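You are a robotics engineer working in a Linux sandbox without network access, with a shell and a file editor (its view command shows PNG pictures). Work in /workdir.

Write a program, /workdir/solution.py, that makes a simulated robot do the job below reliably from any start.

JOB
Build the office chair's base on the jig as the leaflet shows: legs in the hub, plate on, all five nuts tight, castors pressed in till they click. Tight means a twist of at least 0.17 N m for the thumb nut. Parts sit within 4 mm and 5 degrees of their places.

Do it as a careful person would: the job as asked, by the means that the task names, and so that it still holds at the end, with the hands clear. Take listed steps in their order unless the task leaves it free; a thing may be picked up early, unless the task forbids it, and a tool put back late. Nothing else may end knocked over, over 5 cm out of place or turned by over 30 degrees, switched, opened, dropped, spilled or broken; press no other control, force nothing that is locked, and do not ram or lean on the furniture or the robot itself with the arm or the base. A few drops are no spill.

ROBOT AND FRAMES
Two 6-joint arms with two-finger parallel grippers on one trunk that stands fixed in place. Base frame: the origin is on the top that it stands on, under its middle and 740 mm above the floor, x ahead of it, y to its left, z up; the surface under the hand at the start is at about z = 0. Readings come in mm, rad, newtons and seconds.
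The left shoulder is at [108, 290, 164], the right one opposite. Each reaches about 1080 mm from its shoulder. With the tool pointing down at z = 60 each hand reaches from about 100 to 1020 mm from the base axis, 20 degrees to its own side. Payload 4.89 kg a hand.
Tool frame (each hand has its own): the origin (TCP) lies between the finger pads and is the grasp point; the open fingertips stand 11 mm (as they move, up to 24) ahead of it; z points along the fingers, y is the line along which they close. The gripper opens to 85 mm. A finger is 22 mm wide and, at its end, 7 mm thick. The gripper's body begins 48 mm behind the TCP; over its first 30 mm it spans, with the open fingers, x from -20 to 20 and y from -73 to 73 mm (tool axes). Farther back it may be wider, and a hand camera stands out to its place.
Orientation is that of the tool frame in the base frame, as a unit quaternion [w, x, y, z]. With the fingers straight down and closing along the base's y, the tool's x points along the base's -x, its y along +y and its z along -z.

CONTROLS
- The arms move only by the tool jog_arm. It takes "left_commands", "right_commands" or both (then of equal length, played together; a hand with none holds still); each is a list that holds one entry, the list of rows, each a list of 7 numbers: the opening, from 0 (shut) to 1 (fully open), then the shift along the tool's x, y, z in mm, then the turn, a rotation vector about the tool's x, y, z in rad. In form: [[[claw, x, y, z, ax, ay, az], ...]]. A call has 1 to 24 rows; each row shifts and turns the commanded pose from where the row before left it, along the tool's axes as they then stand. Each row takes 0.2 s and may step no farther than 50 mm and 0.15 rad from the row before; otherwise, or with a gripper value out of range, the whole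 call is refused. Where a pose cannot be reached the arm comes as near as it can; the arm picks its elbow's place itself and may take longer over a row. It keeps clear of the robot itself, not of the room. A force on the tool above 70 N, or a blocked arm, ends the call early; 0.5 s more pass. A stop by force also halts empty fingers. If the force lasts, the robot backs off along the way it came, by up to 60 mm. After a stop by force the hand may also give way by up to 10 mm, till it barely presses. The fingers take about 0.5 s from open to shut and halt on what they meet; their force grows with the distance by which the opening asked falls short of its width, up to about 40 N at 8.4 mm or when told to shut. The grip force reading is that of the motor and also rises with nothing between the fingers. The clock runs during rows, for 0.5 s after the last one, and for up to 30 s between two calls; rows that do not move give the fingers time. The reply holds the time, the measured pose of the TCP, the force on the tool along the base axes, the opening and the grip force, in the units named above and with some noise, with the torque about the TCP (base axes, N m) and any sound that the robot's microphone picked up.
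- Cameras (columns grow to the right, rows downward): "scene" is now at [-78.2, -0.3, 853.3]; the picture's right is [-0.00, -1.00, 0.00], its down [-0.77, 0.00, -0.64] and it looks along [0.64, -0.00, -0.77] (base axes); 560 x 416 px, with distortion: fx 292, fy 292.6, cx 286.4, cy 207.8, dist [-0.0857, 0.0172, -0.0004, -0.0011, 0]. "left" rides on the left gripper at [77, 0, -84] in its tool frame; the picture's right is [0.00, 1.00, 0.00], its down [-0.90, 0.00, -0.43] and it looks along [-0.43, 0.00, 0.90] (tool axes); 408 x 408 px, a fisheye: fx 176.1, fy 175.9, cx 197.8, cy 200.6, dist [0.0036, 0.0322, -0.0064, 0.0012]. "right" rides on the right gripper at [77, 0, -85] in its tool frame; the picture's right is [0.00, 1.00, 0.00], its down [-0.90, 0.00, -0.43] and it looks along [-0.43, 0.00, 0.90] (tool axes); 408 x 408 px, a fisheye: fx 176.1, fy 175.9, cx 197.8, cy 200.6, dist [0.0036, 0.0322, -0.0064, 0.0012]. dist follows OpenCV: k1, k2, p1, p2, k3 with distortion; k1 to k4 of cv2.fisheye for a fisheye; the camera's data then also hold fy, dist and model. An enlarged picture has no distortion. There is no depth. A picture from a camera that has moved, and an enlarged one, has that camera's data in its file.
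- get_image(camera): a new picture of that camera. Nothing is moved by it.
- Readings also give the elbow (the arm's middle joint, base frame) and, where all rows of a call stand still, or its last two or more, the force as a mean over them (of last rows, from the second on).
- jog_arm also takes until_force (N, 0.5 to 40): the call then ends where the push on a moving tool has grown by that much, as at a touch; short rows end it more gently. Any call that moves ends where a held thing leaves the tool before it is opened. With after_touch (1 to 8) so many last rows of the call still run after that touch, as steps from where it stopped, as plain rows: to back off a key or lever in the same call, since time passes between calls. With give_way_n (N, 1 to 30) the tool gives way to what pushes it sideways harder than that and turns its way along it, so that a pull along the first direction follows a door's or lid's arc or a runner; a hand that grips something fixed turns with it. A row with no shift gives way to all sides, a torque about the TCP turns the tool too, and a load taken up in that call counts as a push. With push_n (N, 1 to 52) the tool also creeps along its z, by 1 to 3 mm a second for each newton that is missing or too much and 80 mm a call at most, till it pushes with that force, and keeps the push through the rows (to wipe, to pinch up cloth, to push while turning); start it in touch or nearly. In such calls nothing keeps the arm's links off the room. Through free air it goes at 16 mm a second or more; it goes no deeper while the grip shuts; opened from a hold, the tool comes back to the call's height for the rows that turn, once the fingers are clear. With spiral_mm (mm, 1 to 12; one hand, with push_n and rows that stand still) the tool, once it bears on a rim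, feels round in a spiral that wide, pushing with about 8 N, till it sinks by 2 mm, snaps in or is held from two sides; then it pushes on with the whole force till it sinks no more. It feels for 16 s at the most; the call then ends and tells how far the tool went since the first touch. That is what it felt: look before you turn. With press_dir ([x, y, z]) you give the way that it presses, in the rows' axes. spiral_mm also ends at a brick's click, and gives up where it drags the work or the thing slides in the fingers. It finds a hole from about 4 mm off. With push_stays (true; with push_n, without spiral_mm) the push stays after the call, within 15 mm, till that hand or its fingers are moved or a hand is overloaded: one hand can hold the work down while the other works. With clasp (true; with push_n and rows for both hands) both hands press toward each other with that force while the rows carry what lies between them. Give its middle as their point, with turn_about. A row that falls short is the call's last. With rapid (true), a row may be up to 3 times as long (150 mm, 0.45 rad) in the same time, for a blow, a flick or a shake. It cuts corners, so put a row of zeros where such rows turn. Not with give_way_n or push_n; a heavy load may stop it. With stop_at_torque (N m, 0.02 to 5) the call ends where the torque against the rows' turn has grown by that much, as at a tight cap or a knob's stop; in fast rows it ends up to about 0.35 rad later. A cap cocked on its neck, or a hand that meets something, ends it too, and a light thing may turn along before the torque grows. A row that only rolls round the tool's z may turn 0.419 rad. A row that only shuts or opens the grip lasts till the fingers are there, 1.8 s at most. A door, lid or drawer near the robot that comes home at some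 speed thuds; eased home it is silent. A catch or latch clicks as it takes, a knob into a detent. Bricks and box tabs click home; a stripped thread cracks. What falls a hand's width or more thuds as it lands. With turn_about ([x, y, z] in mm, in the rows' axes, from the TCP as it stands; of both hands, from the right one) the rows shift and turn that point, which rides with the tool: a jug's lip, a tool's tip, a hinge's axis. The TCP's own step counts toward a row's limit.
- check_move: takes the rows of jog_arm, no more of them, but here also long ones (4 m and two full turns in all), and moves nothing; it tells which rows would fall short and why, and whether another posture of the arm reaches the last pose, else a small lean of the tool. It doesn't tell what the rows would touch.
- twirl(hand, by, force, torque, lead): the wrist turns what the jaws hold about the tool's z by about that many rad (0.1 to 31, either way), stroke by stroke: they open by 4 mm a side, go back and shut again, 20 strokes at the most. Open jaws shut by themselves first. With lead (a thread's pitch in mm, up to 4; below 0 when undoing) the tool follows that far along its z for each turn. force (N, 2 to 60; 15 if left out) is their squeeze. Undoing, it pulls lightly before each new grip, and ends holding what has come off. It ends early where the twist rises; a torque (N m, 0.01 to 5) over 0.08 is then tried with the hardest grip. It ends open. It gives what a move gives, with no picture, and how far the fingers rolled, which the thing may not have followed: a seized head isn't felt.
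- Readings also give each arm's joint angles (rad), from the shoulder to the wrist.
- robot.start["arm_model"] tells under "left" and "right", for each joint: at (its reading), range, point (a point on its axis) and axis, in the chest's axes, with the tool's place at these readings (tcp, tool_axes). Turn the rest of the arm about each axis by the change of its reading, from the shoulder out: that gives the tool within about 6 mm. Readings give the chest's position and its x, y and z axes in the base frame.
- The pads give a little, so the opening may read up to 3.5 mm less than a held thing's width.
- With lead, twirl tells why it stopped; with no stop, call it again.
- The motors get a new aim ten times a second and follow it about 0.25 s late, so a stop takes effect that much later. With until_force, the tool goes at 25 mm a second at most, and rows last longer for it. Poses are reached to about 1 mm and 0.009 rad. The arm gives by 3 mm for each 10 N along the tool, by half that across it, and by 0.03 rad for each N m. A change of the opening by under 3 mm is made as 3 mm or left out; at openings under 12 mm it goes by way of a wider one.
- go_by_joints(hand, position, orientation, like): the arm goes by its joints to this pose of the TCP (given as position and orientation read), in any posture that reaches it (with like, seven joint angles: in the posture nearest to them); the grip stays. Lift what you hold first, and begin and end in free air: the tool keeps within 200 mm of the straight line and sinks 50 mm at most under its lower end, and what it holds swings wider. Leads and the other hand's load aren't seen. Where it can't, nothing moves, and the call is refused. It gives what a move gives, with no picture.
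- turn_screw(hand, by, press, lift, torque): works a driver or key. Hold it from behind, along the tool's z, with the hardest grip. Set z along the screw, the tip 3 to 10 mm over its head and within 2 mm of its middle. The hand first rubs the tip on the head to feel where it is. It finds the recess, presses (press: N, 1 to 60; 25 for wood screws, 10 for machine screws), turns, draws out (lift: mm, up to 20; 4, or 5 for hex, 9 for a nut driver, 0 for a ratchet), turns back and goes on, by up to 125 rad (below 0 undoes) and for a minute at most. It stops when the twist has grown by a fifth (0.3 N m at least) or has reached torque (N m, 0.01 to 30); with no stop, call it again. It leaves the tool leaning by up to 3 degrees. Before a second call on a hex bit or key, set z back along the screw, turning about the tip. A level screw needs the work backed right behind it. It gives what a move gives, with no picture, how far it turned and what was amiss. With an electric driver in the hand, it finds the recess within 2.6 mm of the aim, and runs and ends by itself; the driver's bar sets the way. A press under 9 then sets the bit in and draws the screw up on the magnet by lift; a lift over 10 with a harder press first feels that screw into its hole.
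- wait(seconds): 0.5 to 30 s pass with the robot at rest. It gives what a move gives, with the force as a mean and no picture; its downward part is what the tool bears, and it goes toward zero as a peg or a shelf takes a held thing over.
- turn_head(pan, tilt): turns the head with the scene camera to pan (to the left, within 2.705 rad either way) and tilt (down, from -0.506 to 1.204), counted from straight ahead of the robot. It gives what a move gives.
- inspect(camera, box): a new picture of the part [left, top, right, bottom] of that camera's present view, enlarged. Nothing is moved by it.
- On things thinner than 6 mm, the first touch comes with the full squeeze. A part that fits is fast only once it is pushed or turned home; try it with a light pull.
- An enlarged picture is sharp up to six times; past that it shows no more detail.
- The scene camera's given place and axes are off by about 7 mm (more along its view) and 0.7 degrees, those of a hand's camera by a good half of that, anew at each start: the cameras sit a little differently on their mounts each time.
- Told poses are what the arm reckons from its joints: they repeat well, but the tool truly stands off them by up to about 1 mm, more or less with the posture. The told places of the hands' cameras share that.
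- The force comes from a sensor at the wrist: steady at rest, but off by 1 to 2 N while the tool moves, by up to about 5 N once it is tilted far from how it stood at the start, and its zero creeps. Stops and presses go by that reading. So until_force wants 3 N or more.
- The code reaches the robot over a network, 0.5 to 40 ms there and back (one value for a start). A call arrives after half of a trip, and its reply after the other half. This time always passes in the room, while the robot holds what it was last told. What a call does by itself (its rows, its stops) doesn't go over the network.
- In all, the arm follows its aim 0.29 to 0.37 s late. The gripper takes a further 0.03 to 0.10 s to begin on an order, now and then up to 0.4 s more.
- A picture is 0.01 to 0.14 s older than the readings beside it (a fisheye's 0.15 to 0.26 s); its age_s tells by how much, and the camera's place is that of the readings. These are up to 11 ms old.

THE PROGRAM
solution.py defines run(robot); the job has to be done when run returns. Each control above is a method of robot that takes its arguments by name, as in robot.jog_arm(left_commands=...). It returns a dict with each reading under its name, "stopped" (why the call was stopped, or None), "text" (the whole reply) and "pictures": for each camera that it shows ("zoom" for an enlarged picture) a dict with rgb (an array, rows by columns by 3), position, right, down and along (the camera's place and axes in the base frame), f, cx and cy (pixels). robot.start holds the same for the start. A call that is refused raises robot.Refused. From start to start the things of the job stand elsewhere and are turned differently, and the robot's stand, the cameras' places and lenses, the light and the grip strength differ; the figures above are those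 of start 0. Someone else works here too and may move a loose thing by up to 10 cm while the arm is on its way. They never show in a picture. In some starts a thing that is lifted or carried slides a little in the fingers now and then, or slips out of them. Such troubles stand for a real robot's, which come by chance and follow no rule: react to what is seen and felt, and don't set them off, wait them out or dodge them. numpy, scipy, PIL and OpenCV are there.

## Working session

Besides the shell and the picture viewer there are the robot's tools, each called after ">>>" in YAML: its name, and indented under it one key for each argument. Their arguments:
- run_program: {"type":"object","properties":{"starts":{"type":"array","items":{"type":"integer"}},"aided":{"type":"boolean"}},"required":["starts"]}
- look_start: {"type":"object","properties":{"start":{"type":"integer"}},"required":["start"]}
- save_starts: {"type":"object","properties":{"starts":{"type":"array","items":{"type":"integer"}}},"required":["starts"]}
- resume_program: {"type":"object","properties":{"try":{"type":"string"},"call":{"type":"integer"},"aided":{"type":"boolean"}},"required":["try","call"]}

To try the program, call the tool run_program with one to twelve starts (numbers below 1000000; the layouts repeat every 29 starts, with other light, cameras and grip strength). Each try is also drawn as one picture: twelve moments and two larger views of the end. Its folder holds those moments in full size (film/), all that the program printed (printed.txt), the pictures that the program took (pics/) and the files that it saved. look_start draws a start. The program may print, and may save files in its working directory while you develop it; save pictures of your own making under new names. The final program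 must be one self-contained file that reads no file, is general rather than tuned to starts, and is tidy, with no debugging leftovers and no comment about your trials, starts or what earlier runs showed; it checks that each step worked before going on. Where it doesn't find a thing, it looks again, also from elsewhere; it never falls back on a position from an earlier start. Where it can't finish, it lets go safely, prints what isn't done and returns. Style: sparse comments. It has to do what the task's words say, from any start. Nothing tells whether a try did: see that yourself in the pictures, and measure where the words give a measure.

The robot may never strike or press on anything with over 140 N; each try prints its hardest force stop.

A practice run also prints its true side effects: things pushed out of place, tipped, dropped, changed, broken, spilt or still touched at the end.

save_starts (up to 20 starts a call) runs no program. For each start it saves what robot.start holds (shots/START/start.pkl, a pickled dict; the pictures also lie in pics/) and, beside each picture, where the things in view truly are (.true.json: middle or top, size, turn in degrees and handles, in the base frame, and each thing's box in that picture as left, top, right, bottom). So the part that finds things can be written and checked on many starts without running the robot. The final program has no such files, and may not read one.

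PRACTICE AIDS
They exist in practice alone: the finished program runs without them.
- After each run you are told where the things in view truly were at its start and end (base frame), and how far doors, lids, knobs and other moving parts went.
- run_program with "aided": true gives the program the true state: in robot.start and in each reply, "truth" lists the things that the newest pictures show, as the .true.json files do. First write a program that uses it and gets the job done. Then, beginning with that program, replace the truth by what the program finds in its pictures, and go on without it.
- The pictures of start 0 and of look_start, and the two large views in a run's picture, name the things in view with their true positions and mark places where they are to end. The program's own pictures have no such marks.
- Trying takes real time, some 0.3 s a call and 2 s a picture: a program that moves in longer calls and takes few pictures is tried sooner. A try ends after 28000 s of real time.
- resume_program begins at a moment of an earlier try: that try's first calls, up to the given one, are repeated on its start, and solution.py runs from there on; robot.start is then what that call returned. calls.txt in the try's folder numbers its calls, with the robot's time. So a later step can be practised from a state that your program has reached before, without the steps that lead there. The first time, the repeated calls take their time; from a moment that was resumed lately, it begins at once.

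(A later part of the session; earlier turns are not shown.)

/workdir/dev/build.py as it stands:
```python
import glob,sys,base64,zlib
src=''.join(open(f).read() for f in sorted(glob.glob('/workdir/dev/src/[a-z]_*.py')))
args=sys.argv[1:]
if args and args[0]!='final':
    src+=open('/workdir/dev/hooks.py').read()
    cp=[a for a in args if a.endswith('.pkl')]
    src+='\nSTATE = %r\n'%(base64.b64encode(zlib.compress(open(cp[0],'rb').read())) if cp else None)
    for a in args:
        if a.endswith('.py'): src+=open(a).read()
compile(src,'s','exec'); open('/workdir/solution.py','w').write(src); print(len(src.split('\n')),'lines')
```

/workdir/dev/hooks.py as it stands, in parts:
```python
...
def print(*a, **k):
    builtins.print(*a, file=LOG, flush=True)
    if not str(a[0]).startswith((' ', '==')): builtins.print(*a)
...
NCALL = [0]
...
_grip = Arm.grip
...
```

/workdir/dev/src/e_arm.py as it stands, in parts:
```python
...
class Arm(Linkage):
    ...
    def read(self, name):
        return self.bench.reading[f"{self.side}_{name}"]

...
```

```bash
cd /workdir/dev; cat src/e_arm.py
```

```text
# ---------------------------------------------------------------- the arms

TOOL_LENGTH = 242.0
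JOINT_LOW = np.array([-2.2, -1.2, 0.25, 0.25, 0.4, -3.0])
JOINT_HIGH = np.array([1.5, 1.7, 2.65, 3.0, np.pi - 0.4, 3.0])
SHOULDER_ROOM = 28.0
PLAY = 12.0
BACK = 50.0
HOME = (-0.05, -0.35, 1.75, 1.4, np.pi / 2, 0)
CAMERA = frame((77, 0, -84.5), [[0, -0.9026, -0.4305], [1, 0, 0], [0, -0.4305, 0.9026]])


def fingertip(width):
    """How far the fingertips stand ahead of the TCP at an opening."""
    return np.sqrt(57.15 ** 2 - (width / 2 - 4.9) ** 2) - 32


def hand_balls(width):
    """The gripper and its camera as balls (x, y, z, radius) in the tool frame."""
    half, tip = width / 2, fingertip(width)
    finger = [(x, half + 3.7, tip - z, 3.7) for x in (-7.5, 0, 7.5) for z in (3.5, 10, 17, 24, 31)]
    finger += [(x, half + 9.5, tip - z, 3.7) for x in (-4, 4) for z in (11, 19, 27)]
    finger += [(x, half + y, tip - z, r) for x in (-6, 6) for y, z, r in ((10, 38, 8), (17, 45, 9), (24, 52, 10))]
    finger += [(0, 0.55 * half + 30, tip - 72, 21), (0, 59, -62 - 0.62 * half, 11), (0, 0.3 * half + 12, -68, 21), (0, 42, -92, 24)]
    body = [(0, 0, -105, 42), (0, 0, -145, 46), (0, 0, -190, 46), (79, 0, -97, 25), (53, 0, -115, 16)]
    body += [(-43, y, z, 14.5) for y in (-5, 5) for z in (-91, -112)]
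    return np.vstack([finger, np.array(finger) * (1, -1, 1, 1), body])


def spin(axis, angles):
    return Rotation.from_rotvec(np.outer(angles, np.eye(3)["xyz".index(axis)])).as_matrix()


class Linkage:
    """One arm's kinematics. The left arm is the mirror image of the right."""

    def __init__(self, side):
        self.mirror = np.diag([1.0, -1.0 if side == "left" else 1.0, 1.0, 1.0])
        self.shoulder = np.array([60.0, -420.0, 164.0])

    def _points(self, q):
        def out(angle, length):
            return length * np.c_[np.sin(angle), 0 * angle, np.cos(angle)]
        elbow = out(q[:, 1], 425)
        wrist = elbow + out(q[:, 1] + q[:, 2], 392)
        return elbow, wrist, wrist + out(q[:, 1] + q[:, 2] - q[:, 3] + np.pi / 2, 100) + (0, 134, 0)

    def forward(self, q):
        swing = spin("z", q[:, 0])
        poses = np.tile(np.eye(4), (len(q), 1, 1))
        poses[:, :3, :3] = (swing @ spin("y", q[:, 1] + q[:, 2] - q[:, 3]) @ spin("x", np.pi / 2 - q[:, 4])
                            @ DOWN[:3, :3] @ spin("z", q[:, 5]))
        poses[:, :3, 3] = self.shoulder + (swing @ self._points(q)[2][..., None])[..., 0] + TOOL_LENGTH * poses[:, :3, 2]
        return self.mirror @ poses @ self.mirror

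    def solve(self, poses):
        """Joint angles for a stack of tool poses, and which of them lie within the joints' ranges."""
        poses = self.mirror @ poses @ self.mirror
        x, y, z = (poses[:, :3, 3] - TOOL_LENGTH * poses[:, :3, 2] - self.shoulder).T
        radius = np.maximum(np.hypot(x, y), 135)
        q1 = np.arctan2(y, x) - np.arcsin(134 / radius)
        local = spin("z", -q1) @ poses[:, :3, :3]
        pitch, roll = np.arctan2(-local[:, 0, 2], -local[:, 2, 2]), np.arcsin(np.clip(-local[:, 1, 2], -1, 1))
        out, up = np.sqrt(radius ** 2 - 134 ** 2) - 100 * np.cos(pitch), z + 100 * np.sin(pitch)
        q3 = np.arccos(np.clip((out ** 2 + up ** 2 - 425 ** 2 - 392 ** 2) / (2 * 425 * 392), -1, 1))
        q2 = np.arctan2(out, up) - np.arctan2(392 * np.sin(q3), 425 + 392 * np.cos(q3))
        rest = DOWN[:3, :3] @ spin("x", roll) @ spin("y", -pitch) @ local
        q = np.c_[q1, q2, q3, q2 + q3 - pitch, np.pi / 2 + roll, np.arctan2(rest[:, 1, 0], rest[:, 0, 0])]
        return q, np.all((q > JOINT_LOW) & (q < JOINT_HIGH), axis=1)

    def balls(self, q):
        """The links as balls (x, y, z, radius) from the shoulder out, for a stack of joint angles."""
        elbow, wrist, hand = self._points(q)
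        y = np.array([0, 1, 0])
        links = [(0 * elbow + k * y, 75) for k in (70, 138)]
        links += [(k * elbow + 138 * y, 52) for k in np.linspace(0.15, 0.75, 8)] + [(0.93 * elbow + 138 * y, 86)]
        links += [(elbow + k * y, 62) for k in (10, 60)] + [(0.87 * elbow + 0.13 * wrist + 7 * y, 58)]
        links += [(elbow + k * (wrist - elbow) + 7 * y, 42) for k in np.linspace(0.25, 0.9, 6)]
        links += [(wrist - 5 * y, 62)] + [(wrist + k * y, 46) for k in (60, 134)] + [(hand, 50), (1.5 * hand - 0.5 * (wrist + 134 * y), 42)]
        centres = np.stack([centre for centre, _ in links], 1) @ np.swapaxes(spin("z", q[:, 0]), 1, 2) + self.shoulder
        return np.dstack([carry(self.mirror, centres), np.tile([radius for _, radius in links], (len(q), 1))])


def placed(pose, balls):
    centres = carry(pose, balls[:, :3])
    return np.concatenate([centres, np.broadcast_to(balls[:, 3:], (*centres.shape[:-1], 1))], -1)


def gap(balls, things, most=25.0):
    """How far each ball is from the nearest thing, up to most."""
    gaps = np.full(len(balls), most)
    reach = balls[:, 3] + most
    for thing in things:
        corners = carry(thing.pose, thing.shape.corners)
        near = np.flatnonzero(balls[:, 2] - reach < corners[:, 2].max())
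        for k in (1, 0):
            near = near[abs(balls[near, k] - balls[near, k].clip(corners[:, k].min(), corners[:, k].max())) < reach[near]]
        if len(near):
            distance = thing.shape.distance(carry(inv(thing.pose), balls[near, :3]), reach[near])
            gaps[near] = np.minimum(gaps[near], distance - balls[near, 3])
    return gaps


def between(a, b, shares):
    step = untwist(inv(a) @ b)
    return np.array([a @ twist(share * step) for share in shares])


def detours(start, end, clear):
    """Ways between two postures, from trees of clear steps grown at random from both."""
    chance, trees = np.random.default_rng(0), ([[start]], [[end]])
    for k in range(300):
        own, other = trees[k % 2], trees[1 - k % 2]
        way = own[chance.integers(len(own))]
        q = way[-1] + chance.normal(0, 0.25, 6) + (0, -0.1, 0, -0.1, 0, 0)
        if clear([way[-1], q]):
            own.append([*way, q])
            way = own[-1] + min(other, key=lambda way: norm(way[-1] - q))[::-1]
            yield way[::-1] if k % 2 else way


class Arm(Linkage):
    """Moves one arm, and knows what it holds."""

    def __init__(self, bench, side):
        super().__init__(side)
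        self.bench, self.side = bench, side
        self.aim, self.claw = self.pose, 1.0
        self.mount = np.eye(4)
        self.parked = Thing(PARKED, self.mirror)
        self.load, self.hold, self.grasp = None, None, None

    def read(self, name):
        return self.bench.reading[f"{self.side}_{name}"]

    @property
    def pose(self):
        w, x, y, z = self.read("orientation")
        return frame(self.read("position"), Rotation.from_quat([x, y, z, w]).as_matrix())

    @property
    def joints(self):
        return np.delete(self.read("joint angles"), 2)

    @property
    def width(self):
        return float(np.clip(self.read("gripper_width"), 0, 85))

    @property
    def holding(self):
        return self.load is not None and self.width > self.grasp.width / 2

    @property
    def other(self):
        return next(arm for arm in self.bench.arms if arm is not self)

    def body(self):
        return np.vstack([self.balls(self.joints[None])[0], placed(self.pose, hand_balls(self.width))])

    def clearance(self, poses, width, things, load=None, most=25.0):
        """The least gap at each tool pose, the links' gaps counting half; minus infinity where it is out of reach."""
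        q, reached = self.solve(poses)
        hand = hand_balls(width) if load is None else np.vstack([hand_balls(width), load])
        links, hands = self.balls(q[reached]) + (0, 0, 0, 4), placed(poses[reached], hand)
        found = [share * gap(balls.reshape(-1, 4), [*things, self.other.parked], most / share).reshape(balls.shape[:2])
                 for balls, share in ((links, 0.5), (hands, 1.0))]
        found += [norm(hands[..., :3] - links[:, [k], :3], axis=2) - hands[..., 3] - links[:, [k], 3] - SHOULDER_ROOM for k in range(6)]
        if load is not None:
            found += [(norm(hands[:, -len(load):, :3] - links[:, [k], :3], axis=2) - links[:, [k], 3]) / 2 for k in range(18, 22)]
        # Bent far inward, the gripper's wide side would meet the wrist.
        found.append(300 * (2.47 + 0.3 * np.sin(q[reached, 5:] - 1) ** 4 - q[reached, 4:5]))
        gaps = np.full(len(poses), -np.inf)
        gaps[reached] = np.hstack(found).min(1)
        return gaps

    def jog(self, poses, rest=0, **options):
        """Plays one row to each pose and then some rows at rest; gives the reason if it was stopped."""
        poses = [self.aim, *poses]
        poses += [poses[-1]] * rest
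        rows = [[self.claw, *map(float, untwist(inv(a) @ b))] for a, b in zip(poses, poses[1:])]
        for first in range(0, len(rows), 24):
            stopped = self.bench.call("jog_arm", **{f"{self.side}_commands": [rows[first:first + 24]]}, **options)["stopped"]
            if stopped:
                break
        distance, angle = apart(poses[-1], self.pose)
        astray = stopped or {"push_n", "give_way_n"} & set(options) or distance > 2.5 or angle > 1.2
        self.aim = self.pose if astray else between(poses[-1], self.pose, [0.5])[0]
        return stopped

    def line(self, goal, stride=20.0, rest=0, **options):
        distance, angle = apart(self.aim, goal)
        count = int(max(distance / stride, angle / 5)) + 1
        return self.jog(between(self.aim, goal, np.arange(1, count + 1) / count), rest, **options)

    def press(self, force, poses=(), **options):
        """Pushes straight down, at rest or on the way through some poses."""
        return self.jog(poses, rest=0 if len(poses) else 6, push_n=force, press_dir=[-float(value) for value in self.aim[2, :3]], **options)

    def weigh(self):
        """The upward force on the tool at rest."""
        self.jog([], rest=3)
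        return self.read("ft_force")[2]

    def grip(self, width):
        self.claw = float(np.clip(width / 85, 0, 1))
        return self.jog([], rest=1)

    def back_off(self):
        self.line(self.aim @ shift(z=-BACK), stride=12, rest=2)

    def let_go(self):
        thing, self.load = self.load, None
        thing.pose = self.pose @ self.hold
        self.grip(max(self.width, self.grasp.width) + PLAY)
        self.back_off()
        return thing

    def check_load(self):
        if not self.holding:
            raise Trouble(f"the {self.side} hand has lost its load")

    def route(self, goal):
        """Tool poses for a clear way to the goal: low and straight with a load, else an arc, at need a way round."""
        things = [thing for thing in self.bench.things if thing is not self.load]
        load = None if self.load is None else placed(self.hold, self.load.shape.skin())
        width = max(self.width, 85 * self.claw)
        start, end = self.solve(np.array([self.aim, goal]))[0].clip(JOINT_LOW + 1e-3, JOINT_HIGH - 1e-3)
        ends = self.forward(np.array([start, end]))
        at_ends = self.clearance(ends, width, things, load)

        def clear(way, room):
            poses = self.forward(np.vstack([self._stretch(a, b)[0] for a, b in zip(way, way[1:])]))
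            gone = norm(poses[:, None, :3, 3] - ends[:, :3, 3], axis=2)
            return np.all(self.clearance(poses, width, things, load) >= np.minimum(room, (at_ends + room / 120 * gone).min(1) - 1.5))

        def level(lift):
            poses = self.forward(np.linspace(start, end, 2 + int(apart(*ends)[0] / 150)))
            poses[:, :2, 3] = np.linspace(*ends[:, :2, 3], len(poses))
            poses[:, 2, 3] = ends[:, 2, 3].max() + lift
            return [start, *self.solve(poses)[0], end]

        def around(room):
            return detours(start, end, lambda way: clear(way, room))

        raised = np.array([0, -1, 0, -1, 0, 0])
        low = [level(lift) for lift in (0, 25, 50, 80, 120, 170) if self.load]
        direct = low + [[start, start + a * raised, end + b * raised, end]
                        for a, b in sorted(itertools.product((0, 0.08, 0.18, 0.32, 0.5), repeat=2), key=sum)]
        for room, ways in ((18, low), (12, low), (18, direct), (7, low), (18, around(18)), (6, direct), (6, around(6)), (3, direct)):
            for way in ways:
                if clear(way, room):
                    return [pose for a, b in zip(way, way[1:]) if abs(a - b).max() > 1e-3 for pose in self.forward(self._stretch(a, b)[1])]
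        raise Trouble(f"the {self.side} arm has no clear way")

    def _stretch(self, a, b):
        """Joint angles from a to b: close together for checking, and one to a row, eased at both ends."""
        poses = self.forward(np.linspace(a, b, 21))
        steps = np.array([apart(first, second) for first, second in zip(poses, poses[1:])]).max(0) * 20
        size = max(steps[0] / (32 if self.load else 42), steps[1] / 7.5, abs(a - b).max() / 0.16)
        count = int(size) + 3
        pace = np.minimum(1, np.minimum(np.arange(count) + 1, count - np.arange(count)) / 2.5)
        return np.linspace(a, b, int(3 * size) + 3)[1:], a + np.outer(np.cumsum(pace) / pace.sum(), b - a)

    def travel(self, goal):
        """Through free air to the goal, and to rest there."""
        self.other.make_way()
        stopped = self.jog(self.route(goal), rest=2)
        if not stopped and apart(self.aim, goal)[0] > 0.5:
            stopped = self.line(goal, rest=2)
        if stopped:
            raise Trouble(f"the {self.side} arm was stopped: {stopped}")

    def make_way(self):
        home = self.forward(np.array([HOME]))[0]
        if apart(self.pose, home)[0] > 30 and self.jog(self.route(home)):
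            raise Trouble(f"the {self.side} arm could not make way")

    def regard(self, point, distance, tilt=0, unlike=None):
        """Brings the camera this far from the point, at about this tilt and on another side than unlike, if it can."""
        views = [(a, t, r, d) for t in (0, 15, 30, 45) for a in range(0, 360 if t else 1, 45)
                 for r in range(0, 360, 45) for d in (1, 1.3, 1.7)]
        poses = np.array([shift(*point) @ turn("z", a) @ turn("y", t) @ turn("z", r) @ DOWN @ shift(-77, 0, 84.5 - d * distance)
                          for a, t, r, d in views])
        eyes = carry(poses, CAMERA[:3, 3])
        tilts, distances = np.array(views)[:, [1, 3]].T
        costs = norm((self.solve(poses)[0] - self.joints) * (2, 2, 2, 1, 1, 0.6), axis=1) + abs(tilts - tilt) / 12 + 6 * distances
        if unlike is not None:
            costs += 100 * (unit(eyes - point) @ unit(unlike - point) > np.cos(np.radians(24)))
        costs[self.clearance(poses, 85, self.bench.things) < 12] = np.inf
        for k in np.argsort(costs)[:np.sum(costs < np.inf)]:
            if not any(thing.hides(point[None] + (0, 0, 25), eyes[k])[0] for thing in self.bench.things if thing.shape is LEAFLET):
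                self.claw = 1.0
                self.travel(poses[k])
                return True
        return False

    def picture(self, point=None, radius=0.0):
        """The hand camera's whole view, or the part around a point, enlarged."""
        if point is None:
            data = self.bench.call("get_image", camera=self.side)["pictures"][self.side]
        else:
            lens = self.bench.lenses[self.side]
            x, y, z = carry(inv(self.pose @ CAMERA @ self.mount), point)
            middle = (lens["cx"], lens["cy"]) + lens["f"] * np.arctan2(np.hypot(x, y), z) * unit([x, y])
            half = np.clip(lens["f"] * np.arctan(radius / norm([x, y, z])), 34, 130)
            middle = middle.clip(half, len(lens["rgb"]) - half)
            corners = [int(value) for value in np.r_[middle - half, middle + half]]
            data = self.bench.call("inspect", camera=self.side, box=corners)["pictures"]["zoom"]
        return Picture(data, self.mount, self.bench.body())
```

```bash
cd /workdir/runs; python3 -c "
from PIL import Image
import glob
fs=['277_zoom','282_zoom','285_left','286_zoom','289_zoom','291_zoom']
W=Image.new('RGB',(1200,800))
for i,f in enumerate(fs):
    im=Image.open(f'049_start18/pics/{f}.png').convert('RGB').resize((400,400))
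    W.paste(im,(400*(i%3),400*(i//3)))
W.save('/workdir/dev/pics/m.png')
"; ls 049_start18/pics | wc -l;  ls 049_start18/pics | tail -5; cat 049_start18/pics/282_zoom.json
```

```text
370
686_zoom.png
706_right.json
706_right.png
710_left.json
710_left.png
{"position": [535.8, -105.5, 222.0], "right": [-0.001, 1.0, -0.003], "down": [0.9, 0.0023, 0.4359], "along": [0.4359, -0.0023, -0.9], "f": 368.1, "cx": 207.5, "cy": 184.1, "age_s": 0.196}Traceback (most recent call last):
  File "<string>", line 9, in <module>
    W.save('/workdir/dev/pics/m.png')
    ~~~~~~^^^^^^^^^^^^^^^^^^^^^^^^^^^
    fp = builtins.open(filename, "w+b")
FileNotFoundError: [Errno 2] No such file or directory: '/workdir/dev/pics/m.png'
```

View /workdir/dev/pics/m.png

```text
The path /workdir/dev/pics/m.png does not exist. Please provide a valid path.
```

```bash
cd /workdir/dev; cp -r src src_v10; cp ../solution.py final_v10.py; ls; ls /workdir; cat hooks.py | head -120
```

```text
build.py
cal.py
cal10L.npy
cal10R.npy
castlog.py
e1.py
e10.py
e11.py
e12.py
e13.py
e14.py
e2.py
e3.py
e30.py
e31.py
e4.py
e40.py
e41.py
e42.py
e43.py
e5.py
e50.py
e6.py
e7.py
e8.py
e9.py
ed.py
f1.py
f2.py
f3.py
final_v10.py
geo.py
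hooks.py
leaflets.pkl
leglog.py
lf.py
lib.py
mk_layouts.py
mont.py
notwirl.py
nutlog.py
o1.txt
o2.txt
reclog.py
s1.py
s2.py
s3.py
s4.py
s5.py
shapes_fit.py
sideposes.pkl
src
src_v1
src_v10
src_v2
src_v3
src_v4
src_v5
src_v6
src_v7
src_v8
src_v9
t1.py
t10.py
t11.py
t12.py
t13.py
t14.py
t15.py
t16.py
t17.py
t18.py
t19.py
t2.py
t20.py
t21.py
t22.py
t23.py
t24.py
t25.py
t26.py
t27.py
t28.py
t29.py
t3.py
t30.py
t31.py
t32.py
t33.py
t34.py
t35.py
t36.py
t37.py
t38.py
t39.py
t4.py
t40.py
t41.py
t42.py
t43.py
t5.py
t50.py
t51.py
t52.py
t53.py
t54.py
t55.py
t6.py
t60.py
t61.py
t62.py
t63.py
t64.py
t65.py
t7.py
t8.py
t9.py
x0.py
x1.py
x2.py
x3.py
x4.py
x5.py
dev
pics
runs
shots
solution.py
start0
truth.py


# ---- dev hooks
import pickle, time, base64, zlib, sys, traceback
np.set_printoptions(precision=1, suppress=True, linewidth=220)
import builtins, warnings
warnings.simplefilter('ignore')
LOG = open('log.txt', 'w')
def print(*a, **k):
    builtins.print(*a, file=LOG, flush=True)
    if not str(a[0]).startswith((' ', '==')): builtins.print(*a)
_call = Bench.call
NCALL = [0]
VERBOSE = [False]
DEG = np.array([1, 1, 1, 57.3, 57.3, 57.3])
T0 = time.time()
def call(self, control, **a):
    try: r = _call(self, control, **a)
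    finally: NCALL[0] += 1
    if r.get('stopped') or r.get('heard') or 'push_n' in a or control == 'twirl' or VERBOSE[0] and control not in ('inspect', 'get_image'):
        side = 'left' if ('left_commands' in a or a.get('hand') == 'left' or a.get('camera') == 'left') else 'right'
        extra = [l[:150] for l in r['text'].split('\n') if not l.startswith(('left_', 'right_', 'chest', 'head', 'time:', 'truth', 'left joints allow', 'right joints allow'))]
        extra = [l.replace('the force on the tool changed by as much as was asked', 'TOUCH').split('; the commanded')[0] for l in extra]
        g = self.reading
        print(f"    #{NCALL[0]} t={r['time']} {control} {({k: v for k, v in a.items() if 'commands' not in k and k != 'press_dir'})} p={g[side+'_position']} F={g[side+'_ft_force']} w={g[side+'_gripper_width']} g={g[side+'_grasp_force']} {extra}")
    return r
Bench.call = call
_pic = Picture.__init__
def pinit(self, data, mount, balls):
    _pic(self, data, mount, balls); self.n = NCALL[0]
    d = dict(data); d['rgb'] = cv2.imencode('.jpg', d['rgb'], [cv2.IMWRITE_JPEG_QUALITY, 98])[1]
    pickle.dump((d, mount, balls), open(f'p{NCALL[0]:04d}.pkl', 'wb'))
Picture.__init__ = pinit
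NAMES = {LEG: 'leg', PLATE: 'plate', NUT: 'nut', CASTOR: 'castor'}
ALLN = {**NAMES, HUB: 'hub', LEAFLET: 'leaflet', JIG: 'jig'}
def show(T): return f"{T[:3,3]} ypr {Rotation.from_matrix(T[:3,:3]).as_euler('ZYX', degrees=True)}"
def checkpoint(j, label):
    b = j.bench; parts = [t for t in b.things if t.shape in NAMES]
    st = dict(hub=b.hub.pose, leaflet=b.leaflet.pose, home=j.leaflet_home, left=len(j.steps), mounts=[a.mount for a in b.arms], n=NCALL[0],
              lenses={h: (b.lenses[h]['cx'], b.lenses[h]['cy'], b.lenses[h]['f']) for h in ('left', 'right')},
              things=[(NAMES[t.shape], t.pose, t.loose) for t in parts],
              dislikes=[(a.side, NAMES[s], k, j.dislikes[a, g]) for a in b.arms for s in NAMES for k, g in enumerate(GRASPS[s]) if j.dislikes[a, g]],
              arms=[(a.claw, a.aim, parts.index(a.load) if a.load in parts else None, a.hold) for a in b.arms])
    pickle.dump(st, open(f'cp_{label}.pkl', 'wb'))
def restore(j):
    b = j.bench; st = pickle.loads(zlib.decompress(base64.b64decode(STATE))); NCALL[0] = st['n']; shapes = {v: k for k, v in NAMES.items()}
    b.set_hub(st['hub']); b.leaflet.pose = st['leaflet']; j.leaflet_home = st['home']; del j.steps[:len(j.steps) - st['left']]
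    ts = [Thing(shapes[n], T, l) for n, T, l in st['things']]; b.things += ts
    b.lenses = {h: dict(cx=c[0], cy=c[1], f=c[2], rgb=range(408)) for h, c in st['lenses'].items()}
    for side, s, k, v in st['dislikes']: j.dislikes[getattr(b, side), GRASPS[shapes[s]][k]] = v
    for a, m, (claw, aim, load, hold) in zip(b.arms, st['mounts'], st['arms']):
        a.mount, a.claw, a.aim, a.hold = m, claw, aim, hold; a.load = None if load is None else ts[load]
        if a.load: a.grasp = Grasp(inv(hold), a.width, 0)
BENCH = [None]
def near(shape, pose):
    c = carry(pose, shape.centre); ts = [t for t in BENCH[0].reading.get('truth', []) if ALLN.get(shape, '?') in t['name']]
    if not ts: return ''
    t = min(ts, key=lambda t: norm(t['centre'] - c))
    return f"| est-true {c - t['centre']} yaw {t['yaw']} tilt {t['tilt']}"
_rec = Bench.recognise
def rec(self, kind, point, pictures, scenery):
    t0 = time.time(); r = _rec(self, kind, point, pictures, scenery); pose, share, ev = r
    print('    recognise', kind.name, [p.n for p in pictures], '->', show(pose), f'{share:.2f} {ev:.0f}', near(kind.shape, pose), f'{time.time()-t0:.1f}s'); return r
Bench.recognise = rec
_fit = fit
def fit(shape, pose, pictures, *a, **k):
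    r = _fit(shape, pose, pictures, *a, **k); f = sys._getframe(1)
    while f.f_code.co_name in ('<listcomp>', '<genexpr>', 'likeliest'): f = f.f_back
    who = f.f_code.co_name
    if who in ('check_seats', 'fitted', 'study', 'glance', 'measure_hold', 'hover', 'tighten', 'find_leaflet', 'calibrate', 'confirm'):
        step = untwist(inv(pose) @ r.pose) * DEG; step[:3] = carry(r.pose, shape.centre) - carry(pose, shape.centre)
        print('   ', who, ALLN[shape], [p.n for p in pictures], step, f'{r.share:.2f} {r.evidence:.0f}', near(shape, r.pose) if shape in NAMES else show(r.pose) if who != 'hover' else '')
    return r
def logged(cls, method, text=lambda *a: '', after=None):
    f = getattr(cls, method)
    def g(*a, **k):
        print(f'  {method} #{NCALL[0]}', text(*a)); r = f(*a, **k)
        if after: print('   ->', after(r, *a))
        return r
    setattr(cls, method, g)
def about_move(j):
    m = j.move
    return '' if m is None else f'cost {m.cost:.1f} w {m.grasp.width} g {show(m.grasp.pose)} to {"table" if m.place.base is None else "seat"} {show(m.place.pose)}'
logged(Hands, 'take', lambda j, arm, thing, grasp: f'{arm.side} {name(thing)} at {thing.centre} {about_move(j)}', lambda r, j, arm, *a: f'width {arm.width}')
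logged(Hands, 'insert', after=lambda r, j, arm, place: f'depth {untwist(inv(place.pose) @ arm.pose @ arm.hold) * DEG}')
for m in ('start_thread', 'set_down', 'press_home', 'tighten', 'slide_leaflet'): logged(Hands, m)
logged(Job, 'lay_down')
logged(Hands, 'look_at', lambda j, p, d, t=0: f"{p} {d} {t}")
logged(Job, 'put_aside', lambda j, t: f'{name(t)} {t.centre}')
logged(Job, 'make_room', lambda j, m, *a: f'cost {m.cost:.1f}')
_attempt = Job.attempt
def attempt(self, label, *a):
    checkpoint(self, label.replace(' ', '')); b = self.bench
    print(f'== {label} call {NCALL[0]} t={b.reading["time"]} real {time.time()-T0:.0f} missing', [b.missing(k) for k in KINDS.values()], flush=True)
    if STOP and label.startswith(STOP): return False
    return _attempt(self, label, *a)
Job.attempt = attempt
_init = Job.__init__
def init(self, robot):
    _init(self, robot); BENCH[0] = self.bench
    if STATE: restore(self)
Job.__init__ = init
STOP = None
logged(Hands, 'swivel', after=lambda r, j, arm, place: f'{r} F {arm.read("ft_force")} T {arm.read("ft_torque")}')
_weigh = Arm.weigh
def weigh(self):
    r = _weigh(self); print(f'    weigh #{NCALL[0]} p={self.read("position")} F={self.read("ft_force")}'); return r
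Arm.weigh = weigh
_grip = Arm.grip
def grip(self, width):
    _grip(self, width)
    if width == 0: print(f'    grip #{NCALL[0]} w={self.width} F={self.read("ft_force")} T={self.read("ft_torque")}')
Arm.grip = grip
for _m in ('recover', 'get_bearings', 'fit_leg', 'fit_plate', 'fit_nut', 'fit_castor', 'tidy_up'):
    def _wrap(f):
        def g(*a, **k):
            try: return f(*a, **k)
            except Trouble: raise
            except Exception: print('NUMERIC', traceback.format_exc()); raise
        return g
```

```bash
cd /workdir/dev; python3 - <<'E'
s=open('hooks.py').read()
s=s.replace("""    _grip(self, width)
    if width == 0: print(f'    grip #{NCALL[0]} w={self.width} F={self.read("ft_force")} T={self.read("ft_torque")}')
""","""    r = _grip(self, width)
    if width == 0: print(f'    grip #{NCALL[0]} w={self.width} F={self.read("ft_force")} T={self.read("ft_torque")} {r}')
    return r
""")
open('hooks.py','w').write(s)
E
sed -n 120,200p hooks.py; python3 build.py dev; df -h /workdir | tail -1; du -sh ../runs
```

```text
            except Exception: print('NUMERIC', traceback.format_exc()); raise
        return g
    setattr(Job, _m, _wrap(getattr(Job, _m)))
2019 lines
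/dev/vda        252G   11G   72G  13% /
8.7G	../runs
```

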